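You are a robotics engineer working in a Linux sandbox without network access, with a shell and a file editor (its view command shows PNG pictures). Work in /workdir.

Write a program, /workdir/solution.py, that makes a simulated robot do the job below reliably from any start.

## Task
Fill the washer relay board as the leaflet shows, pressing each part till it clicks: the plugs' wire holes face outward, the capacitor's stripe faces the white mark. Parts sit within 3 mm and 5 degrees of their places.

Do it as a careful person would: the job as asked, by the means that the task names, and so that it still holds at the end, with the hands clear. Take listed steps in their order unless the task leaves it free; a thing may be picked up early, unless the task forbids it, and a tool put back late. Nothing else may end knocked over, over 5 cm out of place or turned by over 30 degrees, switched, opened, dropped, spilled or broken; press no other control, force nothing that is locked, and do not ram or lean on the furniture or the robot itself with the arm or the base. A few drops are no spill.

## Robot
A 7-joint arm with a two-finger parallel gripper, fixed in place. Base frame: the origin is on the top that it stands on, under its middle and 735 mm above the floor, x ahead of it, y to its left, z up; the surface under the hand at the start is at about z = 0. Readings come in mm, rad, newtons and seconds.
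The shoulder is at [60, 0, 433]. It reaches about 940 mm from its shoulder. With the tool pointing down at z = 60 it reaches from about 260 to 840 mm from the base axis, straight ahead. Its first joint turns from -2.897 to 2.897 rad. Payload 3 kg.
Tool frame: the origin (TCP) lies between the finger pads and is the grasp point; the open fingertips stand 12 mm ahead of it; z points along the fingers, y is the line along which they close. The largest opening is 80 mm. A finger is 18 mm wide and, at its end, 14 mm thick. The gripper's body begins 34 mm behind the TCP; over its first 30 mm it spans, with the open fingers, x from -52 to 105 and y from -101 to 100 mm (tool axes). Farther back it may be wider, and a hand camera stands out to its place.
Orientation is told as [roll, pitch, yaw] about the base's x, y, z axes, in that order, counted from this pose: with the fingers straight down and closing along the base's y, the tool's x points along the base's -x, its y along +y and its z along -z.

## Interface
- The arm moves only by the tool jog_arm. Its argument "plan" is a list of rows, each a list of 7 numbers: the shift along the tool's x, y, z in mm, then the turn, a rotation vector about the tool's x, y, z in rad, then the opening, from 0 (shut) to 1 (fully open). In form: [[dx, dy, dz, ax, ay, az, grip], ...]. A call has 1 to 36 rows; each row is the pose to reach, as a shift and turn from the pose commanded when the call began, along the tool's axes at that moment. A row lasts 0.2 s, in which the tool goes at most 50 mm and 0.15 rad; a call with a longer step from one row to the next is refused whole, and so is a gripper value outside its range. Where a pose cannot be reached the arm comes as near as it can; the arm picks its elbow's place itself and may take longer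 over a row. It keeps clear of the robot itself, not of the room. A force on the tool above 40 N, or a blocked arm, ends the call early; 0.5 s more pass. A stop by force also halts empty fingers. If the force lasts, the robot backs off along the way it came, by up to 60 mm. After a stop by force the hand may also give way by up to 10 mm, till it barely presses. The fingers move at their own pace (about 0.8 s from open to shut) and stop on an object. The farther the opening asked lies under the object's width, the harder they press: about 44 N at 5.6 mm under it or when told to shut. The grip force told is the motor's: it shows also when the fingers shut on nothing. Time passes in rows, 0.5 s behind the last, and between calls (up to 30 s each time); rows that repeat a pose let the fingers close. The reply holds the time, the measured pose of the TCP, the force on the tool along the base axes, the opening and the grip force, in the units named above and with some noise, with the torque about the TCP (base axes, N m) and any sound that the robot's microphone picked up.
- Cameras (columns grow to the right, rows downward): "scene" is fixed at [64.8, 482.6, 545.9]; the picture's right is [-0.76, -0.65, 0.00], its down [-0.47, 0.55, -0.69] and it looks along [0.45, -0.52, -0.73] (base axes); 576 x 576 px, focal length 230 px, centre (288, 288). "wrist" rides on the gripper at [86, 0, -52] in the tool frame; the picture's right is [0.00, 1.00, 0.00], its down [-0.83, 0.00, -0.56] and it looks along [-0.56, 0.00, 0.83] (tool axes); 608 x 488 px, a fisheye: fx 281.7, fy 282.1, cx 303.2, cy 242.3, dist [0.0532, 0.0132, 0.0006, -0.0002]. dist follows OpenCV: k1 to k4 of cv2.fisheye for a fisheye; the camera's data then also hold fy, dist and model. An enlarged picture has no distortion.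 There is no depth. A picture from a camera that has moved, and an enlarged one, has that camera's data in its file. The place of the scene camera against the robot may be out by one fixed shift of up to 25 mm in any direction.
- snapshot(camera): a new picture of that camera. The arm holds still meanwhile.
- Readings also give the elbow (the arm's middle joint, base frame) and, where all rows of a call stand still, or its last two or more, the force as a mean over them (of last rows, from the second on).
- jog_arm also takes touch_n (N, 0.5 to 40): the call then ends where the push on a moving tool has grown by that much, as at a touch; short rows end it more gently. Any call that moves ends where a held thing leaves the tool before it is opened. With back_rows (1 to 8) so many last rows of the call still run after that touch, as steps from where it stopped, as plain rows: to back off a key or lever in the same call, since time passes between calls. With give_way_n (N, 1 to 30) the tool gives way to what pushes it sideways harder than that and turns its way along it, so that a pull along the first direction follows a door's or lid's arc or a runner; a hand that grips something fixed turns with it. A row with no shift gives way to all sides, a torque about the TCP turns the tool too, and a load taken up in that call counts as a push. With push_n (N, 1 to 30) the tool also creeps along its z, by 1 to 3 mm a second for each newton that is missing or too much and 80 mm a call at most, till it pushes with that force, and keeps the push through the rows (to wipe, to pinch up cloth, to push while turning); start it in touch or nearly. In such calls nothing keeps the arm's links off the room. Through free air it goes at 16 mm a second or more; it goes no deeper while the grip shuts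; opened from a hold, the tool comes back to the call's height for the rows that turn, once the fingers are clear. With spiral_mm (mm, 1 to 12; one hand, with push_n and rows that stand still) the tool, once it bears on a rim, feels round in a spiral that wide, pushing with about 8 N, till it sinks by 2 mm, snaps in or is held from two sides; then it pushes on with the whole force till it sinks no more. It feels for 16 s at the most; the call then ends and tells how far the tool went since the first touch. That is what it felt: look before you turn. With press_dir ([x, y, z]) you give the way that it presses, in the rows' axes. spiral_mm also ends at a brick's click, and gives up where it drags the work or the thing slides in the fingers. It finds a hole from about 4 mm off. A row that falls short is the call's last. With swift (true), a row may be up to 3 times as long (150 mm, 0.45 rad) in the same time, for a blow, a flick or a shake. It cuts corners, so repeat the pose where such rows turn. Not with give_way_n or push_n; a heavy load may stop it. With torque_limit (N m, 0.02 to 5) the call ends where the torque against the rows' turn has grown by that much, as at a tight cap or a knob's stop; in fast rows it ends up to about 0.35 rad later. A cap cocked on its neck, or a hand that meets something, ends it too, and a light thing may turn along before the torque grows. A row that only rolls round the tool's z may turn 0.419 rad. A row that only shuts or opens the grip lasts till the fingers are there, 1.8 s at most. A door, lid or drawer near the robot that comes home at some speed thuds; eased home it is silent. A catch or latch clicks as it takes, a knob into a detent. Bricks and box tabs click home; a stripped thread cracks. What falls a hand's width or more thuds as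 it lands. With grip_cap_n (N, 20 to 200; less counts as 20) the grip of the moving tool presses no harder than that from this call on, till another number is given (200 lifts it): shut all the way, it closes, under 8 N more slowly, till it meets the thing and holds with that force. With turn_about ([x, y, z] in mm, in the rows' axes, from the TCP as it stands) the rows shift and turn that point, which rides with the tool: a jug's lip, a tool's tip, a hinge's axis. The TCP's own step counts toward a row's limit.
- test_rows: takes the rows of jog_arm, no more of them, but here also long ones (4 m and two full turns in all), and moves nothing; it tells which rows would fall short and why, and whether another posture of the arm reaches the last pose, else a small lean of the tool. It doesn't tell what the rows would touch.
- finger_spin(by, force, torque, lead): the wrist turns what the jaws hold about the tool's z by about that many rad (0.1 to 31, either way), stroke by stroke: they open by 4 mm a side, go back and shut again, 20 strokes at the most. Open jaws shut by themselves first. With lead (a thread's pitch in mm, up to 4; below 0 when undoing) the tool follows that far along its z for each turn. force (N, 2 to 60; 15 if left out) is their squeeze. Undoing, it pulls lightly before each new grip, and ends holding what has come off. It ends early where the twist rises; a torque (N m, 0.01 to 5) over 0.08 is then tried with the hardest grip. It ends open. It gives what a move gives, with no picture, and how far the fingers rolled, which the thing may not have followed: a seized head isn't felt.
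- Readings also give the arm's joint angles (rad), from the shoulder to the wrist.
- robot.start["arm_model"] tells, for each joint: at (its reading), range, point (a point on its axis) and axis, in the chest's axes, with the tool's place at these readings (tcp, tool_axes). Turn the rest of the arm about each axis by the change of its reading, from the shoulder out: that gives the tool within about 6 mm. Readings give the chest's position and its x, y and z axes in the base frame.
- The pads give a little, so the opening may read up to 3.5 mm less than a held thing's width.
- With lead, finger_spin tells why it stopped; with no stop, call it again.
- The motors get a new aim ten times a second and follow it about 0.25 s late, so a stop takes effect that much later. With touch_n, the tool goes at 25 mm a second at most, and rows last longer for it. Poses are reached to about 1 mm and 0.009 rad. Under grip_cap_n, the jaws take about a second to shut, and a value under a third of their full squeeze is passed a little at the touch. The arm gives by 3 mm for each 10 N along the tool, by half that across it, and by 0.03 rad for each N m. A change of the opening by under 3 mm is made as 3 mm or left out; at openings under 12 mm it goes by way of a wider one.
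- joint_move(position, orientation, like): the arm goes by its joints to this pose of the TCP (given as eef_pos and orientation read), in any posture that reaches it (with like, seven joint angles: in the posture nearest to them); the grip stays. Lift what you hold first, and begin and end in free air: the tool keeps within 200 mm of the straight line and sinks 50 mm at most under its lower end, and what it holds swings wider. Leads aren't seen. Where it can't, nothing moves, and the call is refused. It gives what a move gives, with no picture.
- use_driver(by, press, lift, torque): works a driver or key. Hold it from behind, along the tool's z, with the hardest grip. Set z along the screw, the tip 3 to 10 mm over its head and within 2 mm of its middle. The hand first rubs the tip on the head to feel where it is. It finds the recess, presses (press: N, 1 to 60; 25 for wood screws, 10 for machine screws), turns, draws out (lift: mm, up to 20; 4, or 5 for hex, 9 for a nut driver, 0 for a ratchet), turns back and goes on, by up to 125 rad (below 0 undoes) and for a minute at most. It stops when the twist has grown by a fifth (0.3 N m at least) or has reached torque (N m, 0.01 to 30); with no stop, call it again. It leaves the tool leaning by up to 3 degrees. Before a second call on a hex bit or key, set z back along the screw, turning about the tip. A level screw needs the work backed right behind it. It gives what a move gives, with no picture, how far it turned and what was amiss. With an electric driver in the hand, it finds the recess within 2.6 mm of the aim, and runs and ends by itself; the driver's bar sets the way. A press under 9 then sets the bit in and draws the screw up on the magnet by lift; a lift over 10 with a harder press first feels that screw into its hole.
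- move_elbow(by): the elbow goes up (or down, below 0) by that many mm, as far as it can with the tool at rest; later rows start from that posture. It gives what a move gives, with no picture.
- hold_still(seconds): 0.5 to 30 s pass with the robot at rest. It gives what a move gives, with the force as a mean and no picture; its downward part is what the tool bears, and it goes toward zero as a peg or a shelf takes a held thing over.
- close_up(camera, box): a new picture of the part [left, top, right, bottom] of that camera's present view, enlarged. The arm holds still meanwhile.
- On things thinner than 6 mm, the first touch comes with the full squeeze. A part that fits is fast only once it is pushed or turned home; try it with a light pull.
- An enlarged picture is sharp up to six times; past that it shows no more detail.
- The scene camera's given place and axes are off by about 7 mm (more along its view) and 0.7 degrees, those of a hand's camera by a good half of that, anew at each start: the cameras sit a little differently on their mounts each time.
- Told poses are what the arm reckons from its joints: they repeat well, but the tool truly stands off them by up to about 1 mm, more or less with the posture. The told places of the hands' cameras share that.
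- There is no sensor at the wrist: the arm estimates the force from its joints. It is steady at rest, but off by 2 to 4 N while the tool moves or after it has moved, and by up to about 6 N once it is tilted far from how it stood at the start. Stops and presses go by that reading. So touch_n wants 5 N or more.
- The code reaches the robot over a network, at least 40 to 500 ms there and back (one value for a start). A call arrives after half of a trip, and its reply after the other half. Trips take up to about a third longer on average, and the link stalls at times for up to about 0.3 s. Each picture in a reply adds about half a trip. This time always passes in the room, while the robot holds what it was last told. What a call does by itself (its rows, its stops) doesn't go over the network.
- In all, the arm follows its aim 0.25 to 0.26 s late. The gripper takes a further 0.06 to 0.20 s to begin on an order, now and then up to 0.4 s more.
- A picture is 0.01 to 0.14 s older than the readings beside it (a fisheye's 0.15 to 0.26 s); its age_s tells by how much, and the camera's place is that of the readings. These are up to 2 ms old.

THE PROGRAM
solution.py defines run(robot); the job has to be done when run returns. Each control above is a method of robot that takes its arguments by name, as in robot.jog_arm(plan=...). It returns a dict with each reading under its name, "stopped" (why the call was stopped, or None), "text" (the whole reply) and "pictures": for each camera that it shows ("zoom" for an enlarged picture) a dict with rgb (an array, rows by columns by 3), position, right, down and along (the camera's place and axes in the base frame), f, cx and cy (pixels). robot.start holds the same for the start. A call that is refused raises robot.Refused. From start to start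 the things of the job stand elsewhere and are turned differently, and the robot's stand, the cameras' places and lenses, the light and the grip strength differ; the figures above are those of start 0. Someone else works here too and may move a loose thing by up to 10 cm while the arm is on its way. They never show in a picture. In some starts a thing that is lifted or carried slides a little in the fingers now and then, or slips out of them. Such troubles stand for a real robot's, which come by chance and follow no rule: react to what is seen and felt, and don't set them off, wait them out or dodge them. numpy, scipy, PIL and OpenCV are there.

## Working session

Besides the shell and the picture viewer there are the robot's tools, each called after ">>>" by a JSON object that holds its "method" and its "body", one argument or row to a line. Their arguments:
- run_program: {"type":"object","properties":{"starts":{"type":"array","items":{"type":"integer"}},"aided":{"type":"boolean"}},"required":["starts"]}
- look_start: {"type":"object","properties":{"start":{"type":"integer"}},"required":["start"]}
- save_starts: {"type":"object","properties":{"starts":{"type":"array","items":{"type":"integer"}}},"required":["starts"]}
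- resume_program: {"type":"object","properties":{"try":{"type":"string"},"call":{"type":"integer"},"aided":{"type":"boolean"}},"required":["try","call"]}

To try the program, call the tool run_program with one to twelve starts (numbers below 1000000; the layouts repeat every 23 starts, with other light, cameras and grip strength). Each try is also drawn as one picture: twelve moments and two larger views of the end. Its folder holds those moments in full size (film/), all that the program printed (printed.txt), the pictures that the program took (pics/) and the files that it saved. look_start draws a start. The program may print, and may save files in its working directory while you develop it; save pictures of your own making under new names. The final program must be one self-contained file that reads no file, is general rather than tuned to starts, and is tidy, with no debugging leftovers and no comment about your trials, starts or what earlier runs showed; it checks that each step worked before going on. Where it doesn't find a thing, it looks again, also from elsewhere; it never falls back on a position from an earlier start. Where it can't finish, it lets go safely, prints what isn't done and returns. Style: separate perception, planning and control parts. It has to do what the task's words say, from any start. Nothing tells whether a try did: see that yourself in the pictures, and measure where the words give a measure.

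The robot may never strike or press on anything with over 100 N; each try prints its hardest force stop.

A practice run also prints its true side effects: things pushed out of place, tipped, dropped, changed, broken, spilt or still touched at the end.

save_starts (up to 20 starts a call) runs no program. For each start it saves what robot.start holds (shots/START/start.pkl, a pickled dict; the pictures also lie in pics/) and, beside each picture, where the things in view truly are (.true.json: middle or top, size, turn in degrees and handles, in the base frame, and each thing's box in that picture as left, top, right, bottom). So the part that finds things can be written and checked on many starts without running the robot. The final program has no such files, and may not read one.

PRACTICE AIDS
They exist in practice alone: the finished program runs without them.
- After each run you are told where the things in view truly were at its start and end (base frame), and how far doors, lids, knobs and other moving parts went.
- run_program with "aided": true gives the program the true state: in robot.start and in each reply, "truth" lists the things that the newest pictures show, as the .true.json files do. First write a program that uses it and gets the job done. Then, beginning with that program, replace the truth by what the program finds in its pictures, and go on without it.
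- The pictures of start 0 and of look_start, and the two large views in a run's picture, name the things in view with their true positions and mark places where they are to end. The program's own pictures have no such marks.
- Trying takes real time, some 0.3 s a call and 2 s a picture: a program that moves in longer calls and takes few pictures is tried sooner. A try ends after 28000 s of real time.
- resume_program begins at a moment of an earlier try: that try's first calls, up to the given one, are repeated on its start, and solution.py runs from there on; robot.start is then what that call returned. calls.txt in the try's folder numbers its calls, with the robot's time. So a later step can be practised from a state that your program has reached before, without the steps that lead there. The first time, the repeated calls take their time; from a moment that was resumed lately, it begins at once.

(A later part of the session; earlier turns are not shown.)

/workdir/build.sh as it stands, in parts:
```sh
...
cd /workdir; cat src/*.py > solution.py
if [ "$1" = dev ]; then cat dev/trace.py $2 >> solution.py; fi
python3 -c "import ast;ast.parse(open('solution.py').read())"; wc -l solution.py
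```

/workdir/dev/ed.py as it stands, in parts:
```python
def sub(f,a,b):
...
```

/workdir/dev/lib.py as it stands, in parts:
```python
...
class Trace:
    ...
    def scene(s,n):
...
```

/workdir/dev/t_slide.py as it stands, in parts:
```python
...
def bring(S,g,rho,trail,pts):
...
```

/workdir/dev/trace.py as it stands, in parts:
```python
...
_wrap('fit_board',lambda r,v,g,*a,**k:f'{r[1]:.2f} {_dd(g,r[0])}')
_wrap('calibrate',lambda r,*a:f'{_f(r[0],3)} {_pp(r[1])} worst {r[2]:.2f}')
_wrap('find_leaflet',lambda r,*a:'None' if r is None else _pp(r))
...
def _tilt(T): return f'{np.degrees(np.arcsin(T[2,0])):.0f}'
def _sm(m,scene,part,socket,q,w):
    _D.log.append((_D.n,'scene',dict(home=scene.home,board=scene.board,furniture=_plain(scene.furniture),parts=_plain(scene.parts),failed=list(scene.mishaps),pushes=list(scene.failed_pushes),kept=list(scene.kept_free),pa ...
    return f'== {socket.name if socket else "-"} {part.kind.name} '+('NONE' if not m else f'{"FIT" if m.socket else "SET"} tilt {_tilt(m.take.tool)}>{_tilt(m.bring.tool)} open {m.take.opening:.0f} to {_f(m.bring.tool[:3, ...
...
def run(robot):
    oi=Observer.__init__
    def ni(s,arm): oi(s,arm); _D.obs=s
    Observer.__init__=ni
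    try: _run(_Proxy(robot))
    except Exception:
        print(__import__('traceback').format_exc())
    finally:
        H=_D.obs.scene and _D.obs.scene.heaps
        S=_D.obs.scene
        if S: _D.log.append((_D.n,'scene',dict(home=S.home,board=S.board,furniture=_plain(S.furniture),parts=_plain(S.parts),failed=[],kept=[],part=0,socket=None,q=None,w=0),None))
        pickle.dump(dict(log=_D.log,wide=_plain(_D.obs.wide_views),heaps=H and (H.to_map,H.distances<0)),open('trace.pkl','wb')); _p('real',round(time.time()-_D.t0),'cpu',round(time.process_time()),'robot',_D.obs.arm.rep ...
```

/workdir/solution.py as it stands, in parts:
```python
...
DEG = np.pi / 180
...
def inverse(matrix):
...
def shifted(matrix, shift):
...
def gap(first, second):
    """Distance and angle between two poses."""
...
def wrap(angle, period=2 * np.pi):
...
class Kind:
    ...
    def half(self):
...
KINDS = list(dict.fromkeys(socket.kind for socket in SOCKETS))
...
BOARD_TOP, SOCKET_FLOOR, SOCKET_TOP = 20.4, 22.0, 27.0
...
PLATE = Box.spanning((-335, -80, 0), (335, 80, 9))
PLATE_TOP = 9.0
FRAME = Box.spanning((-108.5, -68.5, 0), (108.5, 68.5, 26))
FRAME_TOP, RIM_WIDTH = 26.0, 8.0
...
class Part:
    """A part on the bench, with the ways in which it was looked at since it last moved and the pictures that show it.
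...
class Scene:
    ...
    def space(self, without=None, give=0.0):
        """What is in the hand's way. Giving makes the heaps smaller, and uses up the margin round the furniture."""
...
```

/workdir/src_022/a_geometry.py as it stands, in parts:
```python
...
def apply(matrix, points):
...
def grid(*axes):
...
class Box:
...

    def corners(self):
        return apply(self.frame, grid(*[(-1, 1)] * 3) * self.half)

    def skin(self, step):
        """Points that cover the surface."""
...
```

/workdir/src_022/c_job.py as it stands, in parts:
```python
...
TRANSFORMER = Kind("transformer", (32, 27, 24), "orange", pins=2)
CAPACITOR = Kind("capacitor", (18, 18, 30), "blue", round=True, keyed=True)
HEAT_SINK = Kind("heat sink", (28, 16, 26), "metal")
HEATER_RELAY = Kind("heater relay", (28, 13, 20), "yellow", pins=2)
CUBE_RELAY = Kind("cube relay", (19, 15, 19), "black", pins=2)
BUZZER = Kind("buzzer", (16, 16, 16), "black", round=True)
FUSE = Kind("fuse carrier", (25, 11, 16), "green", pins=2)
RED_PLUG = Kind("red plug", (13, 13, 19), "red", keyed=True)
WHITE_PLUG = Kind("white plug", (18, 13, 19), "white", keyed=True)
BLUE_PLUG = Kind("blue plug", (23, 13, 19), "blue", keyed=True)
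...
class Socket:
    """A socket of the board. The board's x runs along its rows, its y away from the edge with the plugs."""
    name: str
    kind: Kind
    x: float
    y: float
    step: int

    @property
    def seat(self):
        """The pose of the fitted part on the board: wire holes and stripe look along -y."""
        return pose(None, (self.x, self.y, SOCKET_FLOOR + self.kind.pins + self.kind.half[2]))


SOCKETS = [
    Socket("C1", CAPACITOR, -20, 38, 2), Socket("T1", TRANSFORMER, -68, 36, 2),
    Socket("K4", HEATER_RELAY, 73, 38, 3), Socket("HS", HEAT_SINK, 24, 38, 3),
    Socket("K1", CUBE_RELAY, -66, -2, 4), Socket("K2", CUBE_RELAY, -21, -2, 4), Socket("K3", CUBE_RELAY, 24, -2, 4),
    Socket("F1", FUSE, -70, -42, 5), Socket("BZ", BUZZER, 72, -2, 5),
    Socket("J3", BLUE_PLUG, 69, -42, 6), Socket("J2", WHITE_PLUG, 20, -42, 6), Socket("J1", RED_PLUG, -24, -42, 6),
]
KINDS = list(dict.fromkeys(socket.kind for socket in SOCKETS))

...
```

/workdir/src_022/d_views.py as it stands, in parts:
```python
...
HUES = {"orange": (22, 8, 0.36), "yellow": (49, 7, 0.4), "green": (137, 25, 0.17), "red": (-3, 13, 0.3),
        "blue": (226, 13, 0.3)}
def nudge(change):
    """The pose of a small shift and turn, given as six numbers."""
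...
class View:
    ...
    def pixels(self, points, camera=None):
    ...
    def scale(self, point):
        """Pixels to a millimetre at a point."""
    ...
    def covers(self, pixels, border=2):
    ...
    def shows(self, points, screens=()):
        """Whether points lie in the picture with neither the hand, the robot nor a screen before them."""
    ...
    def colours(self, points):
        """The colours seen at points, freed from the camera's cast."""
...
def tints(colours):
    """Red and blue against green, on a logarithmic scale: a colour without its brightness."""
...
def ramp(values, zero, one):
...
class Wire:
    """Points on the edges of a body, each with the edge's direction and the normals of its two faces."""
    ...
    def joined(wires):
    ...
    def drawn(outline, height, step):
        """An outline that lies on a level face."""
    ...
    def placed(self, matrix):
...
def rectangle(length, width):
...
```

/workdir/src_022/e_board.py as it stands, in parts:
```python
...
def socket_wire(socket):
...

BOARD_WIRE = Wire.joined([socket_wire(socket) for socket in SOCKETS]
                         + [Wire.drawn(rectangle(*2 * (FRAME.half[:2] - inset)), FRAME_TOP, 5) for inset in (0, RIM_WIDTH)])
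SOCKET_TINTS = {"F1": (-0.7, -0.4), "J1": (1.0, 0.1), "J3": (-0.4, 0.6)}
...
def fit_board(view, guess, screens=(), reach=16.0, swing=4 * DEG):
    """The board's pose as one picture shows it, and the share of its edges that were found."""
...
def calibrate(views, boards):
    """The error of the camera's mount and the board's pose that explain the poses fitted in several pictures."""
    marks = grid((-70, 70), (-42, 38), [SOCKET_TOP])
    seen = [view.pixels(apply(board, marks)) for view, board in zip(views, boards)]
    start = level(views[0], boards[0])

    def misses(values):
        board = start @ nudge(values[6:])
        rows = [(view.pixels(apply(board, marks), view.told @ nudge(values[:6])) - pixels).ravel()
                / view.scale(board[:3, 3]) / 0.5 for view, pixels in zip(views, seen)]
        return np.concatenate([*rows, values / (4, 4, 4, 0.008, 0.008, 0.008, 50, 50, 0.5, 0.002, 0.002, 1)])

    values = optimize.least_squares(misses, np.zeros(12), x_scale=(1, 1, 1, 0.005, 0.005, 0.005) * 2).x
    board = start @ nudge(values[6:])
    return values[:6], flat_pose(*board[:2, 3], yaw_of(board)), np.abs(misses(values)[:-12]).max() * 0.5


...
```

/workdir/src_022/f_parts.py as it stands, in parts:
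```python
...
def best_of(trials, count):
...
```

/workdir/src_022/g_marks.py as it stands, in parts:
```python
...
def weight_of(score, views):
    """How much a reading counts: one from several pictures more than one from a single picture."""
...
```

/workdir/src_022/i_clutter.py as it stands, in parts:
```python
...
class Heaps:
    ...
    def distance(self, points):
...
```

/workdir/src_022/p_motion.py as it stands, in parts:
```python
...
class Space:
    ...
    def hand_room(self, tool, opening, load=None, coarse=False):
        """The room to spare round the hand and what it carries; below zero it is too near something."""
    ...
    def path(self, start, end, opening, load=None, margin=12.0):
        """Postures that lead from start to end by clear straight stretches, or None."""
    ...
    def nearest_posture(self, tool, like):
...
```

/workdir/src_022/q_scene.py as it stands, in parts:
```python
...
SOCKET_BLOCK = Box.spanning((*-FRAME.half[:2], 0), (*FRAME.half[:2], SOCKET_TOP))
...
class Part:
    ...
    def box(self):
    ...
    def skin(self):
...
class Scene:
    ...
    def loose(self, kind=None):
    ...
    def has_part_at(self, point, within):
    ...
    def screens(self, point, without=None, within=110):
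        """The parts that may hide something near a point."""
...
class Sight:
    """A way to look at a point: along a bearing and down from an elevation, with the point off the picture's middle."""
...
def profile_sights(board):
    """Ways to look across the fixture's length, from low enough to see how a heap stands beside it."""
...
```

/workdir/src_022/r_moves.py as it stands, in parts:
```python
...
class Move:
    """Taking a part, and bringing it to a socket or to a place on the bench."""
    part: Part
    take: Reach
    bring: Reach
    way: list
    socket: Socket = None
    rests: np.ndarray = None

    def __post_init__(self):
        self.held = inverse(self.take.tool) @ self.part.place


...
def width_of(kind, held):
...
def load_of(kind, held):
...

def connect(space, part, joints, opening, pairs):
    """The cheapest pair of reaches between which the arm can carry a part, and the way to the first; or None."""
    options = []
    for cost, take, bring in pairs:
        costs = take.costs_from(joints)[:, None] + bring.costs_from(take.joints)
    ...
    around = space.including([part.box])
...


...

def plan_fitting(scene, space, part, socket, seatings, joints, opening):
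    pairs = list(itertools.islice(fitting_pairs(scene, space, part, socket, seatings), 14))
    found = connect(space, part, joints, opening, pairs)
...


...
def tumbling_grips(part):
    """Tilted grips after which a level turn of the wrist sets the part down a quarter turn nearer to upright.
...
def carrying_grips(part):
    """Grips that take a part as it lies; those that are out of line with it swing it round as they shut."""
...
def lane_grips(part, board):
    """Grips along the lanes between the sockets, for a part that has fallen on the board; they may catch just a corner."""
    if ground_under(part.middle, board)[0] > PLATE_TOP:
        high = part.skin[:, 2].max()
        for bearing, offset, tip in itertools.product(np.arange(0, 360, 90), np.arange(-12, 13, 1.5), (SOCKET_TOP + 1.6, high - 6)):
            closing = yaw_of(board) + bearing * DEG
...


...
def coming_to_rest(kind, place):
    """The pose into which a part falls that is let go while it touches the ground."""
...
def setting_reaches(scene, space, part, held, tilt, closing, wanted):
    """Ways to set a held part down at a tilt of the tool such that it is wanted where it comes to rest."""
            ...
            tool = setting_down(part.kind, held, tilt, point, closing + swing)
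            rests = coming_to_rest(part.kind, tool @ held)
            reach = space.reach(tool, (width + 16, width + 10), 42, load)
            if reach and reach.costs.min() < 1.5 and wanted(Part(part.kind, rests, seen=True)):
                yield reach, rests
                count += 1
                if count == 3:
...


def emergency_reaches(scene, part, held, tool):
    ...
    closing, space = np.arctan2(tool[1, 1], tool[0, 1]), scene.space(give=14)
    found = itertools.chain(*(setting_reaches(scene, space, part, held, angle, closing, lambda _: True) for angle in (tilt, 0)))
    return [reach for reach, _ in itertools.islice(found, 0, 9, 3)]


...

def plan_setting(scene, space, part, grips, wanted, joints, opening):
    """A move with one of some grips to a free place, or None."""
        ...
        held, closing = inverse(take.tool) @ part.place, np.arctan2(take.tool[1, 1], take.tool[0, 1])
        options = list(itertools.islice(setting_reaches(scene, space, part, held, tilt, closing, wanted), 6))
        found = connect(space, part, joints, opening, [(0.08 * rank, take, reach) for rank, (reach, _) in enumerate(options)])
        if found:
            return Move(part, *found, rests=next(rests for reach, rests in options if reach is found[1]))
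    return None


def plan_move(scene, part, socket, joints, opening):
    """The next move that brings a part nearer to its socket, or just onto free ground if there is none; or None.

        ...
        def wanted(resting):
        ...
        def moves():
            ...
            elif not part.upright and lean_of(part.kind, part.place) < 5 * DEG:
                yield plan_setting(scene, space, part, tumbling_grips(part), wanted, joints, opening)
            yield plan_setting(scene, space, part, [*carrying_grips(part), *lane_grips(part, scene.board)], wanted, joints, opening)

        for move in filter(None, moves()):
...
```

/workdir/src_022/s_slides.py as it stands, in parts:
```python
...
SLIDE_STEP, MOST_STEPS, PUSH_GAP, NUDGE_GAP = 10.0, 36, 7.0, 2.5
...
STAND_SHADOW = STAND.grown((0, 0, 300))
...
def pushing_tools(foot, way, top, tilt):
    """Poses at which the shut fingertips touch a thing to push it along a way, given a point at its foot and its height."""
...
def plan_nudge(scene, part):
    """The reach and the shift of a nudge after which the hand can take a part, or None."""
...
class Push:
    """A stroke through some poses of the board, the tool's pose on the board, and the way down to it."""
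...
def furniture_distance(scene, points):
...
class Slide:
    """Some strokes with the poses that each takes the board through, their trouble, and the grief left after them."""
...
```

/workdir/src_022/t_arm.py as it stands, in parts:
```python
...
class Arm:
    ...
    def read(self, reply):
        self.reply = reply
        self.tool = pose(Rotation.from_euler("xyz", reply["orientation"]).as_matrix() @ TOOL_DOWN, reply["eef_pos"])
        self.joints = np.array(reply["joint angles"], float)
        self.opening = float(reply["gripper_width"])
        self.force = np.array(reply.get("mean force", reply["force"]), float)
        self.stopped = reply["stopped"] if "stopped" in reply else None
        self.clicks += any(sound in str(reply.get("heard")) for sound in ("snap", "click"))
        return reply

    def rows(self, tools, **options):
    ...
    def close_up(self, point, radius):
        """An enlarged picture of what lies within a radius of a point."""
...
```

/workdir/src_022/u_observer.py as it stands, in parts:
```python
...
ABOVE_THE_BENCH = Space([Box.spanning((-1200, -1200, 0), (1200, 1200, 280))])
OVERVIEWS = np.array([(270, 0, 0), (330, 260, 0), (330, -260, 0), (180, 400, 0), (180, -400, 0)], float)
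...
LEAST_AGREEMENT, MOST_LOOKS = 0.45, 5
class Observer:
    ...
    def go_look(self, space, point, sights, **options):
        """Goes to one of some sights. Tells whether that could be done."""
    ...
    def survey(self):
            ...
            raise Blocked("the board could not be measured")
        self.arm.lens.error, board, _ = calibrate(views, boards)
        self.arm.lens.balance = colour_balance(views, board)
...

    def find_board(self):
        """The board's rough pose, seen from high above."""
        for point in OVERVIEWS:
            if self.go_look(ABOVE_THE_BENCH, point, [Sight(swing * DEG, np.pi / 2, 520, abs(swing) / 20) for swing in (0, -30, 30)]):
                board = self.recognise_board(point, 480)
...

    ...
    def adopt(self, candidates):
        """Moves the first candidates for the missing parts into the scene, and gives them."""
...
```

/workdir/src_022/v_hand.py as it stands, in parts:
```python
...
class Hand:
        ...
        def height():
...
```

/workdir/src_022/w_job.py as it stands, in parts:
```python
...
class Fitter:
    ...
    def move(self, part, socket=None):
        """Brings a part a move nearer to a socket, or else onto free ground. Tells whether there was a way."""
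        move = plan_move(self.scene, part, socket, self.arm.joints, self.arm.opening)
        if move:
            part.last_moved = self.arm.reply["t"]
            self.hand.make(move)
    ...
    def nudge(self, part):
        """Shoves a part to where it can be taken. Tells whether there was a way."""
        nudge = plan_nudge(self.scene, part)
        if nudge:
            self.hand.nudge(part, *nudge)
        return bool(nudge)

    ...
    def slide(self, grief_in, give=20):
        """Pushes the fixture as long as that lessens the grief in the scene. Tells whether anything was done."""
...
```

```bash
cd /workdir && cat dev/ed.py && python3 - <<'E'
exec(open('dev/ed.py').read())
import re,glob
sub('src/a_geometry.py','''    def corners(self):
        return apply(self.frame, grid(*[(-1, 1)] * 3) * self.half)

''','')
sub('src/c_job.py','''    y: float
    step: int
''','''    y: float
''')
sub('src/c_job.py','''SOCKETS = [
    Socket("C1", CAPACITOR, -20, 38, 2), Socket("T1", TRANSFORMER, -68, 36, 2),
    Socket("K4", HEATER_RELAY, 73, 38, 3), Socket("HS", HEAT_SINK, 24, 38, 3),
    Socket("K1", CUBE_RELAY, -66, -2, 4), Socket("K2", CUBE_RELAY, -21, -2, 4), Socket("K3", CUBE_RELAY, 24, -2, 4),
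    Socket("F1", FUSE, -70, -42, 5), Socket("BZ", BUZZER, 72, -2, 5),
    Socket("J3", BLUE_PLUG, 69, -42, 6), Socket("J2", WHITE_PLUG, 20, -42, 6), Socket("J1", RED_PLUG, -24, -42, 6),
]
''','''LEAFLET_STEPS = [
    [Socket("C1", CAPACITOR, -20, 38), Socket("T1", TRANSFORMER, -68, 36)],
    [Socket("K4", HEATER_RELAY, 73, 38), Socket("HS", HEAT_SINK, 24, 38)],
    [Socket("K1", CUBE_RELAY, -66, -2), Socket("K2", CUBE_RELAY, -21, -2), Socket("K3", CUBE_RELAY, 24, -2)],
    [Socket("F1", FUSE, -70, -42), Socket("BZ", BUZZER, 72, -2)],
    [Socket("J3", BLUE_PLUG, 69, -42), Socket("J2", WHITE_PLUG, 20, -42), Socket("J1", RED_PLUG, -24, -42)],
]
SOCKETS = [socket for step in LEAFLET_STEPS for socket in step]
''')
sub('src/t_arm.py','''        self.force = np.array(reply.get("mean force", reply["force"]), float)
''','')
sub('src/t_arm.py','''        self.clicks += any(sound in str(reply.get("heard")) for sound in ("snap", "click"))
        return reply
''','''        self.clicks += any(sound in str(reply.get("heard")) for sound in ("snap", "click"))
''')
sub('src/t_arm.py','reply["stopped"] if "stopped" in reply else None','reply.get("stopped")')
sub('src/t_arm.py','        self.reply = reply\n','        self.time = reply["t"]\n')
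sub('src/w_job.py','self.arm.reply["t"]','self.arm.time')
for f in ('src/d_views.py','src/e_board.py','src/t_arm.py'):
    s=open(f).read(); open(f,'w').write(re.sub(r'\bnudge\(','small_pose(',s))
s=open('src/g_marks.py').read(); open('src/g_marks.py','w').write(re.sub(r'\bpatch\(','oblong(',s))
sub('src/e_board.py',', np.abs(misses(values)[:-12]).max() * 0.5','')
sub('src/u_observer.py','self.arm.lens.error, board, _ =','self.arm.lens.error, board =')
sub('src/r_moves.py','    rests: np.ndarray = None\n','')
sub('src/r_moves.py','def connect(space, part, joints, opening, pairs)','def connect(space, part, joints, pairs)')
sub('src/r_moves.py','seatings, joints, opening):\n    pairs','seatings, joints):\n    pairs')
sub('src/r_moves.py','connect(space, part, joints, opening, pairs)\n','connect(space, part, joints, pairs)\n')
sub('src/r_moves.py','''            rests = coming_to_rest(part.kind, tool @ held)
            reach = space.reach(tool, (width + 16, width + 10), 42, load)
            if reach and reach.costs.min() < 1.5 and wanted(Part(part.kind, rests, seen=True)):
                yield reach, rests
''','''            resting = Part(part.kind, coming_to_rest(part.kind, tool @ held), seen=True)
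            reach = space.reach(tool, (width + 16, width + 10), 42, load)
            if reach and reach.costs.min() < 1.5 and wanted(resting):
                yield reach
''')
sub('src/r_moves.py','''    found = itertools.chain(*(setting_reaches(scene, space, part, held, angle, closing, lambda _: True) for angle in (tilt, 0)))
    return [reach for reach, _ in itertools.islice(found, 0, 9, 3)]
''','''    found = (setting_reaches(scene, space, part, held, angle, closing, lambda _: True) for angle in (tilt, 0))
    return list(itertools.islice(itertools.chain(*found), 0, 9, 3))
''')
sub('src/r_moves.py','grips, wanted, joints, opening):','grips, wanted, joints):')
sub('src/r_moves.py','''        options = list(itertools.islice(setting_reaches(scene, space, part, held, tilt, closing, wanted), 6))
        found = connect(space, part, joints, opening, [(0.08 * rank, take, reach) for rank, (reach, _) in enumerate(options)])
        if found:
            return Move(part, *found, rests=next(rests for reach, rests in options if reach is found[1]))
''','''        options = itertools.islice(setting_reaches(scene, space, part, held, tilt, closing, wanted), 6)
        found = connect(space, part, joints, [(0.08 * rank, take, reach) for rank, reach in enumerate(options)])
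        if found:
            return Move(part, *found)
''')
sub('src/r_moves.py','def plan_move(scene, part, socket, joints, opening):','def plan_move(scene, part, socket, joints):')
sub('src/r_moves.py','socket, seatings, joints, opening)\n            elif','socket, seatings, joints)\n            elif')
sub('src/r_moves.py','tumbling_grips(part), wanted, joints, opening)','tumbling_grips(part), wanted, joints)')
sub('src/r_moves.py','''            yield plan_setting(scene, space, part, [*carrying_grips(part), *lane_grips(part, scene.board)], wanted, joints, opening)
''','''            grips = [*carrying_grips(part), *lane_grips(part, scene.board)]
            yield plan_setting(scene, space, part, grips, wanted, joints)
''')
sub('src/w_job.py','self.arm.joints, self.arm.opening)','self.arm.joints)')
# dev
sub('dev/trace.py'," worst {r[2]:.2f}","")
sub('dev/trace.py',"def _sm(m,scene,part,socket,q,w):","def _sm(m,scene,part,socket,q,w=0):")
sub('dev/trace.py',"_D.obs.arm.reply['t']","_D.obs.arm.time")
E
./build.sh; grep -n "\.reply\|\.force\|\.corners()\|\.step\b" solution.py; awk 'length>120{print FILENAME":"FNR": "$0}' src/*.py; cat dev/t_stress.py; grep -n "plan_move\|rests\|nudge(" dev/t_plan.py dev/t_stress_board.py dev/lib.py
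```

```text
def sub(f,a,b):
    f='/workdir/src/'+f if '/' not in f else f
    s=open(f).read(); assert a in s,(f,a); open(f,'w').write(s.replace(a,b,1))
3063 solution.py
src/d_views.py:101:         return (ramp(np.abs(wrap(hue - middle, 360)), width + 2, width - 2) * ramp(saturation, palest - 0.05, palest + 0.05)
src/e_board.py:20:                          + [Wire.drawn(rectangle(*2 * (FRAME.half[:2] - inset)), FRAME_TOP, 5) for inset in (0, RIM_WIDTH)])
src/f_parts.py:10: FLOORS = [Box.spanning((*-box.half[:2], -60), (*box.half[:2], top)) for box, top in ((PLATE, PLATE_TOP), (FRAME, BOARD_TOP))]
src/f_parts.py:180:                             lambda values, _: (shifted(place, values), view.camera), np.zeros(3), [0.4] * 3, (1.2, 0.9, 0.7))
src/f_parts.py:226:         return best_fit(rest_part(kind, views, start, leeway, board, screens) for start in best_of(trials, count * effort))
src/f_parts.py:238:         leaning += [roughly(turn(hinge * angle * DEG) @ rotation, PLATE_TOP) for hinge in hinges + edges for angle in (13, 25, 36)]
src/g_marks.py:76:     return within.mean() - np.percentile(around, 30), ramp(facing, 0.2, 0.45) * ramp(facing * view.scale(middle), 0.3, 1.5)
src/g_marks.py:95:     leads = [merits.max() - max((merit for merit, other in zip(merits, poses) if other[:3, axis] @ best[:3, axis] < 0.5),
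src/h_spots.py:47:         neutral = [kind for kind in KINDS if (kind.colour not in HUES or kind is CAPACITOR) and shares[colour][cell] < 0.6]
src/i_clutter.py:40:             merits = sum(sample(layer, view.pixels(tried)) * view.covers(view.pixels(tried)) for view, layer in zip(views, layers))
src/i_clutter.py:46:     fine = [search(place, grid(spaced(-24, 24, 4), spaced(-16, 16, 4), [0]), np.arange(-4, 5) * DEG, 5) for place in best_of(rough, 4)]
src/i_clutter.py:59:     """The patches of ground that are covered by large things whose colour is neither the bench's nor grey, each with its tint."""
src/i_clutter.py:62:     colours = [(tints(seen), shown & (seen.max(-1) > 0.3 * np.median(seen[shown]))) for seen, shown in colours if shown.any()]
src/i_clutter.py:87:         solid[cells] = ~((tints(colours) @ tint < 0.55 * tint @ tint) & (colours.max(-1) > 45) & view.shows(points, screens))
src/i_clutter.py:114:         return self.distances[tuple(np.clip(cells[..., axis], 0, size - 1) for axis, size in zip((1, 0, 2), self.distances.shape))]
src/p_motion.py:134:                     bare.hand_room(shifted(tool, way * length * share), opening) > least for share in (0.25, 0.5, 0.75)):
src/q_scene.py:95:         return ([box.placed(self.board) for box in (PLATE, SOCKET_BLOCK)] + [part.box for part in self.parts if part is not without]
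src/q_scene.py:106:         return not self.has_part_at(part.middle, 12) and all(other.box.distance(part.skin).min() > -7 for other in self.parts)
src/q_scene.py:157:         reach = space.reach(tool, [opening], load=load) if space.hand_room(tool, opening, load, coarse=True) > 9 else None
src/q_scene.py:181:     return [Sight(yaw_of(board) + (side + swing) * DEG, elevation * DEG, distance, abs(swing) / 15 + (elevation - 30) / 15, -4 * DEG)
src/q_scene.py:182:             for side in (-90, 90) for swing in (0, -12, 12, -25, 25) for elevation in (30, 40, 52) for distance in (360, 290)]
src/r_moves.py:92:     return space.reach(tool, [width + extra for extra in play], part.skin[:, 2].max() - tips + 14, load_of(part.kind, held))
src/r_moves.py:106:         if way is not None and space.path(first, second, width_of(part.kind, held), load_of(part.kind, held)) is not None:
src/r_moves.py:160:         swept = (ground == 0 or part.kind.round) and any(PLATE.placed(board).distance(point) < 62 for board in scene.kept_free)
src/r_moves.py:202:     tips = sorted({max(low, 0) + 2.2, *(tip for tip in (PLATE_TOP + 1.6, SOCKET_TOP + 1.6, high - 9, high - 5) if tip > low + 4)})
src/r_moves.py:211:                 yield 4 * max(0.45 - share, 0) + askew / (14 * DEG) + abs(tilt) / (25 * DEG) + abs(offset) / 10, tool, tilt
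src/r_moves.py:215:     """Grips along the lanes between the sockets, for a part that has fallen on the board; they may catch just a corner."""
src/r_moves.py:218:         for bearing, offset, tip in itertools.product(np.arange(0, 360, 90), np.arange(-12, 13, 1.5), (SOCKET_TOP + 1.6, high - 6)):
src/s_slides.py:19:     """Poses at which the shut fingertips touch a thing to push it along a way, given a point at its foot and its height."""
src/s_slides.py:62:     """A push square on a side of the plate or the frame, given by a point at its foot, its inward normal and its height.
src/s_slides.py:136:     moving = [PLATE, SOCKET_BLOCK] + [part.box.placed(inverse(scene.board)) for part in scene.parts if part.socket or part in riders]
src/s_slides.py:142:             before, joints = joints, around.nearest_posture(board @ tool, joints) if around.hand_room(board @ tool, 0) > 0 else None
src/s_slides.py:148:         pushes = [Push(stroke, boards, tool, space.reach(boards[0] @ shifted(tool, -stroke.inward * PUSH_GAP), [0], 36), in_the_way)
src/s_slides.py:150:         for push in sorted((push for push in pushes if push.reach), key=lambda push: round(push.reach.costs.min(), 1))[:4]:
src/s_slides.py:174:                 yield Slide([*slide.legs, (stroke, boards[:count + 1])], slide.trouble + stroke.trouble[count], griefs[count])
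src/s_slides.py:199:             if slide.trouble < limit and all(gap(end, other) @ np.array([1, 250]) > apart for other in ends) and pushes(slide):
src/s_slides.py:230:         cramped = np.maximum(rooms - STAND_SHADOW.distance(points), 0) / 30 + np.maximum(75 - furniture_distance(scene, points), 0) / 50
src/t_arm.py:88:                 self.read(self.robot.joint_move(position=tool[:3, 3].tolist(), orientation=angles.tolist(), like=end.tolist()))
src/u_observer.py:60:             if self.go_look(ABOVE_THE_BENCH, point, [Sight(swing * DEG, np.pi / 2, 520, abs(swing) / 20) for swing in (0, -30, 30)]):
src/u_observer.py:88:             if PLATE.placed(scene.board).distance(edge) < 110 and self.go_look(scene.space(), point, profile_sights(scene.board)):
src/u_observer.py:101:                 board, agreement = fit_board(view, scene.board, scene.screens(middle, within=160), reach, reach / 5 * DEG)
src/u_observer.py:133:             views = [view for view in near if view.covers(view.pixels(around)).all()][:1] or [self.arm.close_up(spot.point, 45)]
src/u_observer.py:173:         for part in self.adopt(sorted((part for part in self.rejected if part.views), key=lambda part: -weight_of(part.score, part.views))):
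src/u_observer.py:195:         while not part.sure and len(part.looks) < MOST_LOOKS and len(part.looks) - len(part.views) < 2 + bool(part.views):
src/v_hand.py:54:         """After a grip that failed: doubts how the part lies or, if the fingers keep shutting on nothing, that it is one."""
src/w_job.py:82:         neighbours = [other for other in self.scene.loose() if other is not part and gap(other.place, part.place)[0] < 75]
exec(open('/workdir/dev/lib.py').read())
RUNS=sorted(glob.glob('/workdir/runs/02[01]_start*'))
def case(seed):
    rng=np.random.default_rng(seed); r=RUNS[rng.integers(len(RUNS))]; T=Trace(r)
    ns=[e[0] for e in T.log if e[1]=='scene' and e[2]['socket'] is not None]
    n=ns[rng.integers(len(ns))]; S,part,sock,q,w=T.scene(n)
    if sock is None or q is None: return None
    S.mishaps=[]; drop=seed%2
    for _ in range(300):
        a=rng.uniform(0,2*np.pi)
        if drop: P=part.middle+(apply(S.board,sock.seat[:3,3])-part.middle)*rng.uniform(0,1)+turn(Z*a)@X*rng.uniform(0,50)
        else: P=part.middle+turn(Z*a)@X*rng.uniform(30,100)
        R=turn(Z*rng.uniform(0,2*np.pi))@([np.eye(3),turn(X*np.pi/2),turn(X*-np.pi/2),turn(Y*np.pi/2),turn(X*np.pi)][rng.integers(5)] if drop else part.place[:3,:3])
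        g,step=ground_under(P,S.board)
        if g==SOCKET_FLOOR:
            if not drop: continue
            g=SOCKET_TOP
        elif step<9: continue
        new=Part(part.kind,pose(R,(*P[:2],g+depth_below(part.kind,R))),True,True,True)
        sk=new.skin+Z*.3
        if min(b.distance(sk).min() for b in S.boxes(part)+[PEDESTAL])<0 or S.heaps.distance(P*(1,1,0))<0 or STAND_SHADOW.distance(P)<0: continue
        part.place=new.place; return r,n,S,part,sock,q,w,drop
def solve(S,part,sock,q,w):
    row=''
    for it in range(8):
        m=plan_move(S,part,sock,q,w)
        if m and m.socket: return row+'I'
        if m: row+='M'; part.earlier_places.append(part.place); part.place=m.rests; continue
        if part in S.riders() and STAND_SHADOW.distance(part.middle)<55:
            P=plan_slide(S,lack_of_room(S,1,part),20)
            if P: row+='S'; S.move_board(P[-1].boards[-1]); continue
        for o in sorted([o for o in S.loose() if o is not part and gap(o.place,part.place)[0]<75],key=lambda o:gap(o.place,part.place)[0])+[part]:
            m=plan_move(S,o,None,q,w)
            if m: row+='m' if o is part else 'o'; o.place=m.rests; break
        if m: continue
        r=plan_nudge(S,part)
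        if r: row+='N'; part.place=shifted(part.place,r[1]); continue
        if part in S.riders() and STAND_SHADOW.distance(part.middle)<118:
            P=plan_slide(S,lack_of_room(S,1,part,FULL_ROOM),20)
            if P: row+='W'; S.move_board(P[-1].boards[-1]); continue
        return row+' FAIL'
    return row+' LONG'
if sys.argv[0].endswith('t_stress.py'):
  for seed in range(int(sys.argv[1]),int(sys.argv[2])):
    c=case(seed)
    if not c: continue
    r,n,S,part,sock,q,w,drop=c; L=apply(inverse(S.board),part.middle).round(); d=STAND_SHADOW.distance(part.middle); t=time.time()
    print(seed,r[-3:],n,'drop' if drop else 'moved',part.kind.name,L,'stand %.0f heap %.0f'%(d,S.heaps.distance(part.middle)),solve(S,part,sock,q,w),'%.0fs'%(time.time()-t),flush=True)
dev/t_plan.py:9:                m=plan_move(S,p,s,q,80)
dev/t_plan.py:14:            flip=abs(m.rests[2,2]-p.place[2,2])>.7 and lean_of(p.kind,p.place)<.09
dev/t_plan.py:15:            row+=('F' if flip else 'M')+desc(m.take.tool)+','; p.place=m.rests
```

```bash
cd /workdir && python3 - <<'E'
exec(open('dev/ed.py').read())
sub('d_views.py','''        return (ramp(np.abs(wrap(hue - middle, 360)), width + 2, width - 2) * ramp(saturation, palest - 0.05, palest + 0.05)
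                * ramp(value, 0.04, 0.08))''','''        return (ramp(np.abs(wrap(hue - middle, 360)), width + 2, width - 2)
                * ramp(saturation, palest - 0.05, palest + 0.05) * ramp(value, 0.04, 0.08))''')
sub('e_board.py','''BOARD_WIRE = Wire.joined([socket_wire(socket) for socket in SOCKETS]
                         + [Wire.drawn(rectangle(*2 * (FRAME.half[:2] - inset)), FRAME_TOP, 5) for inset in (0, RIM_WIDTH)])''',
'''RIM_WIRES = [Wire.drawn(rectangle(*2 * (FRAME.half[:2] - inset)), FRAME_TOP, 5) for inset in (0, RIM_WIDTH)]
BOARD_WIRE = Wire.joined([socket_wire(socket) for socket in SOCKETS] + RIM_WIRES)''')
sub('f_parts.py','''(*box.half[:2], top)) for box, top in''','''(*box.half[:2], top))
          for box, top in''')
sub('f_parts.py','''                            lambda values, _: (shifted(place, values), view.camera), np.zeros(3), [0.4] * 3, (1.2, 0.9, 0.7))''',
'''                            lambda values, _: (shifted(place, values), view.camera),
                            np.zeros(3), [0.4] * 3, (1.2, 0.9, 0.7))''')
sub('f_parts.py','''leeway, board, screens) for start in best_of(trials, count * effort))''','''leeway, board, screens)
                        for start in best_of(trials, count * effort))''')
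sub('f_parts.py','''@ rotation, PLATE_TOP) for hinge in''','''@ rotation, PLATE_TOP)
                    for hinge in''')
sub('g_marks.py','''    return within.mean() - np.percentile(around, 30), ramp(facing, 0.2, 0.45) * ramp(facing * view.scale(middle), 0.3, 1.5)''',
'''    clearness = ramp(facing, 0.2, 0.45) * ramp(facing * view.scale(middle), 0.3, 1.5)
    return within.mean() - np.percentile(around, 30), clearness''')
sub('g_marks.py','''    leads = [merits.max() - max((merit for merit, other in zip(merits, poses) if other[:3, axis] @ best[:3, axis] < 0.5),
                                default=-9) for axis in (2, 1)]
    return best, leads[0], (leads[1] if kind.keyed and not kind.round else 9)''','''
    def lead(axis):
        others = [merit for merit, other in zip(merits, poses) if other[:3, axis] @ best[:3, axis] < 0.5]
        return merits.max() - max(others, default=-9)

    return best, lead(2), (lead(1) if kind.keyed and not kind.round else 9)''')
sub('h_spots.py','''[kind for kind in KINDS if (kind.colour not in HUES''','''[kind for kind in KINDS
                   if (kind.colour not in HUES''')
sub('i_clutter.py','''view.covers(view.pixels(tried)) for view, layer''','''view.covers(view.pixels(tried))
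                         for view, layer''')
sub('i_clutter.py','''* DEG, 5) for place in best_of''','''* DEG, 5)
            for place in best_of''')
sub('i_clutter.py','''"""The patches of ground that are covered by large things whose colour is neither the bench's nor grey, each with its tint."""''',
'''"""The patches of ground, each with its tint, under large things whose colour is neither the bench's nor grey."""''')
sub('i_clutter.py','''np.median(seen[shown]))) for seen, shown''','''np.median(seen[shown])))
               for seen, shown''')
sub('i_clutter.py','''        solid[cells] = ~((tints(colours) @ tint < 0.55 * tint @ tint) & (colours.max(-1) > 45) & view.shows(points, screens))''',
'''        unlike = (tints(colours) @ tint < 0.55 * tint @ tint) & (colours.max(-1) > 45)
        solid[cells] = ~(unlike & view.shows(points, screens))''')
sub('i_clutter.py','''size - 1) for axis, size in''','''size - 1)
                                    for axis, size in''')
sub('p_motion.py','''opening) > least for share in''','''opening) > least
                    for share in''')
sub('q_scene.py','''(PLATE, SOCKET_BLOCK)] + [part.box for''','''(PLATE, SOCKET_BLOCK)]
                + [part.box for''')
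sub('q_scene.py','''        return not self.has_part_at(part.middle, 12) and all(other.box.distance(part.skin).min() > -7 for other in self.parts)''',
'''        return (not self.has_part_at(part.middle, 12)
                and all(other.box.distance(part.skin).min() > -7 for other in self.parts))''')
sub('q_scene.py','''        reach = space.reach(tool, [opening], load=load) if space.hand_room(tool, opening, load, coarse=True) > 9 else None''',
'''        reach = space.hand_room(tool, opening, load, coarse=True) > 9 and space.reach(tool, [opening], load=load)''')
sub('q_scene.py','''elevation * DEG, distance, abs(swing) / 15 + (elevation - 30) / 15, -4 * DEG)
            for side in (-90, 90) for swing in (0, -12, 12, -25, 25) for elevation''','''elevation * DEG, distance,
                  abs(swing) / 15 + (elevation - 30) / 15, -4 * DEG)
            for side in (-90, 90) for swing in (0, -12, 12, -25, 25)
            for elevation''')
sub('r_moves.py','''    return space.reach(tool, [width + extra for extra in play], part.skin[:, 2].max() - tips + 14, load_of(part.kind, held))''',
'''    rise = part.skin[:, 2].max() - tips + 14
    return space.reach(tool, [width + extra for extra in play], rise, load_of(part.kind, held))''')
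sub('r_moves.py','''        if way is not None and space.path(first, second, width_of(part.kind, held), load_of(part.kind, held)) is not None:''',
'''        if way and space.path(first, second, width_of(part.kind, held), load_of(part.kind, held)):''')
sub('r_moves.py','''        swept = (ground == 0 or part.kind.round) and any(PLATE.placed(board).distance(point) < 62 for board in scene.kept_free)''',
'''        swept = ((ground == 0 or part.kind.round)
                 and any(PLATE.placed(board).distance(point) < 62 for board in scene.kept_free))''')
sub('r_moves.py','''    tips = sorted({max(low, 0) + 2.2, *(tip for tip in (PLATE_TOP + 1.6, SOCKET_TOP + 1.6, high - 9, high - 5) if tip > low + 4)})''',
'''    raised = [tip for tip in (PLATE_TOP + 1.6, SOCKET_TOP + 1.6, high - 9, high - 5) if tip > low + 4]
    tips = sorted({max(low, 0) + 2.2, *raised})''')
sub('r_moves.py','''                yield 4 * max(0.45 - share, 0) + askew / (14 * DEG) + abs(tilt) / (25 * DEG) + abs(offset) / 10, tool, tilt''',
'''                cost = 4 * max(0.45 - share, 0) + askew / (14 * DEG) + abs(tilt) / (25 * DEG) + abs(offset) / 10
                yield cost, tool, tilt''')
sub('r_moves.py','''"""Grips along the lanes between the sockets, for a part that has fallen on the board; they may catch just a corner."""''',
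'''"""Grips along the lanes between the sockets, for a part that has fallen on the board; a corner may do."""''')
sub('r_moves.py','''        high = part.skin[:, 2].max()
        for bearing, offset, tip in itertools.product(np.arange(0, 360, 90), np.arange(-12, 13, 1.5), (SOCKET_TOP + 1.6, high - 6)):''',
'''        tips = (SOCKET_TOP + 1.6, part.skin[:, 2].max() - 6)
        for bearing, offset, tip in itertools.product(np.arange(0, 360, 90), np.arange(-12, 13, 1.5), tips):''')
sub('s_slides.py','''"""Poses at which the shut fingertips touch a thing to push it along a way, given a point at its foot and its height."""''',
'''"""Poses at which the shut fingertips touch a thing, given by its foot and its height, to push it along a way."""''')
sub('s_slides.py','''"""A push square on a side of the plate or the frame, given by a point at its foot, its inward normal and its height.''',
'''"""A push square on a side of the plate or the frame, given by its foot, its inward normal and its height.''')
sub('s_slides.py','''[part.box.placed(inverse(scene.board)) for part in scene.parts if part.socket or part in riders]''',
'''[part.box.placed(inverse(scene.board))
                                      for part in scene.parts if part.socket or part in riders]''')
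sub('s_slides.py','''            before, joints = joints, around.nearest_posture(board @ tool, joints) if around.hand_room(board @ tool, 0) > 0 else None
''','''            if around.hand_room(board @ tool, 0) <= 0:
                return False
            before, joints = joints, around.nearest_posture(board @ tool, joints)
''')
sub('s_slides.py','''        pushes = [Push(stroke, boards, tool, space.reach(boards[0] @ shifted(tool, -stroke.inward * PUSH_GAP), [0], 36), in_the_way)
                  for tool in pushing_tools(stroke.contact, stroke.inward, stroke.top, tilt)]
        for push in sorted((push for push in pushes if push.reach), key=lambda push: round(push.reach.costs.min(), 1))[:4]:''',
'''        reaches = [(tool, space.reach(boards[0] @ shifted(tool, -stroke.inward * PUSH_GAP), [0], 36))
                   for tool in pushing_tools(stroke.contact, stroke.inward, stroke.top, tilt)]
        pushes = [Push(stroke, boards, tool, reach, in_the_way) for tool, reach in reaches if reach]
        for push in sorted(pushes, key=lambda push: round(push.reach.costs.min(), 1))[:4]:''')
sub('s_slides.py','''                yield Slide([*slide.legs, (stroke, boards[:count + 1])], slide.trouble + stroke.trouble[count], griefs[count])''',
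'''                legs = [*slide.legs, (stroke, boards[:count + 1])]
                yield Slide(legs, slide.trouble + stroke.trouble[count], griefs[count])''')
sub('s_slides.py','''            if slide.trouble < limit and all(gap(end, other) @ np.array([1, 250]) > apart for other in ends) and pushes(slide):''',
'''            if (slide.trouble < limit and all(gap(end, other) @ np.array([1, 250]) > apart for other in ends)
                    and pushes(slide)):''')
sub('s_slides.py','''        cramped = np.maximum(rooms - STAND_SHADOW.distance(points), 0) / 30 + np.maximum(75 - furniture_distance(scene, points), 0) / 50''',
'''        cramped = (np.maximum(rooms - STAND_SHADOW.distance(points), 0) / 30
                   + np.maximum(75 - furniture_distance(scene, points), 0) / 50)''')
sub('t_arm.py','''orientation=angles.tolist(), like=end.tolist()))''','''orientation=angles.tolist(),
                                                like=end.tolist()))''')
sub('u_observer.py','''        for point in OVERVIEWS:
            if self.go_look(ABOVE_THE_BENCH, point, [Sight(swing * DEG, np.pi / 2, 520, abs(swing) / 20) for swing in (0, -30, 30)]):''',
'''        sights = [Sight(swing * DEG, np.pi / 2, 520, abs(swing) / 20) for swing in (0, -30, 30)]
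        for point in OVERVIEWS:
            if self.go_look(ABOVE_THE_BENCH, point, sights):''')
sub('u_observer.py','''            if PLATE.placed(scene.board).distance(edge) < 110 and self.go_look(scene.space(), point, profile_sights(scene.board)):''',
'''            near = PLATE.placed(scene.board).distance(edge) < 110
            if near and self.go_look(scene.space(), point, profile_sights(scene.board)):''')
sub('u_observer.py','''                board, agreement = fit_board(view, scene.board, scene.screens(middle, within=160), reach, reach / 5 * DEG)''',
'''                screens = scene.screens(middle, within=160)
                board, agreement = fit_board(view, scene.board, screens, reach, reach / 5 * DEG)''')
sub('u_observer.py','''            views = [view for view in near if view.covers(view.pixels(around)).all()][:1] or [self.arm.close_up(spot.point, 45)]''',
'''            covering = [view for view in near if view.covers(view.pixels(around)).all()]
            views = covering[:1] or [self.arm.close_up(spot.point, 45)]''')
sub('u_observer.py','''        for part in self.adopt(sorted((part for part in self.rejected if part.views), key=lambda part: -weight_of(part.score, part.views))):''',
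'''        doubtful = [part for part in self.rejected if part.views]
        for part in self.adopt(sorted(doubtful, key=lambda part: -weight_of(part.score, part.views))):''')
sub('u_observer.py','''        while not part.sure and len(part.looks) < MOST_LOOKS and len(part.looks) - len(part.views) < 2 + bool(part.views):''',
'''        while (not part.sure and len(part.looks) < MOST_LOOKS
               and len(part.looks) - len(part.views) < 2 + bool(part.views)):''')
sub('v_hand.py','''"""After a grip that failed: doubts how the part lies or, if the fingers keep shutting on nothing, that it is one."""''',
'''"""After a failed grip: doubts how the part lies or, if the fingers keep shutting on nothing, that it is one."""''')
sub('w_job.py','''[other for other in self.scene.loose() if other is not part''','''[other for other in self.scene.loose()
                      if other is not part''')
sub('w_job.py','''        nudge = plan_nudge(self.scene, part)
        if nudge:
            self.hand.nudge(part, *nudge)
        return bool(nudge)''','''        plan = plan_nudge(self.scene, part)
        if plan:
            self.hand.nudge(part, *plan)
        return bool(plan)''')
# uniform spacing between the sections
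import glob
for f in sorted(glob.glob('src/*.py')):
    s=open(f).read().strip('\n')+'\n'
    open(f,'w').write(s if 'a_geometry' in f else '\n\n'+s)
s=open('dev/t_stress.py').read().replace('plan_move(S,part,sock,q,w)','plan_move(S,part,sock,q)').replace('plan_move(S,o,None,q,w)','plan_move(S,o,None,q)').replace('part.place=m.rests','part.place=coming_to_rest(part.kind,m.bring.tool@m.held)').replace('o.place=m.rests','o.place=coming_to_rest(o.kind,m.bring.tool@m.held)')
open('dev/t_stress.py','w').write(s)
E
./build.sh; awk 'length>120{print FILENAME":"FNR": "$0}' src/*.py; grep -n -i -E "start [0-9]|trial run|earlier run|debug|TODO|layout" solution.py; grep -n "open(\|print(" solution.py; export OMP_NUM_THREADS=1 OPENBLAS_NUM_THREADS=1; timeout 400 python3 dev/t_stress.py 0 14
```

```text
3100 solution.py
3001:            print(f"Trouble: {trouble}.")
3096:        print(f"Stopped: {trouble}.")
3100:    print("Not done: " + ", ".join(socket.name for socket in empty) if empty else "The board is filled.")
0 248 551 moved buzzer [-228.  175.    8.] stand 476 heap 173 MI 2s
1 229 582 drop fuse carrier [-34. 219.   8.] stand 298 heap 363 MMI 4s
2 248 320 moved heat sink [-308.  -58.   22.] stand 483 heap 92 I 1s
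3 247 248 drop transformer [-242.  -18.   22.] stand 60 heap 133 MMI 6s
4 245 1112 moved red plug [ 289. -103.    7.] stand 377 heap 142 MMI 4s
5 244 778 drop white plug [-148.   -4.   16.] stand 76 heap 221 MMI 4s
6 219 491 moved cube relay [-267.   71.   19.] stand 156 heap 111 MI 3s
7 250 607 drop fuse carrier [-106.  135.    6.] stand 214 heap 271 MI 2s
8 245 510 moved cube relay [-119.   69.   21.] stand 148 heap 252 MI 2s
9 219 694 drop white plug [-11. -55.  36.] stand 24 heap 363 SMMI 15s
10 246 868 moved red plug [222.  59.  16.] stand 338 heap 141 MMI 5s
11 210 502 drop transformer [-110.  220.   12.] stand 288 heap 378 MMI 8s
12 237 352 moved heat sink [-122.  250.   13.] stand 329 heap 301 I 0s
13 249 691 drop white plug [-194.  116.   10.] stand 195 heap 187 MMI 3s
```

```bash
cd /workdir && rm -rf src_023 && cp -r src src_023 && cp solution.py solution_023.py.txt && md5sum solution.py
```

```text
2bfe8401c9e1a5396ef79c402af4cefb  solution.py
```

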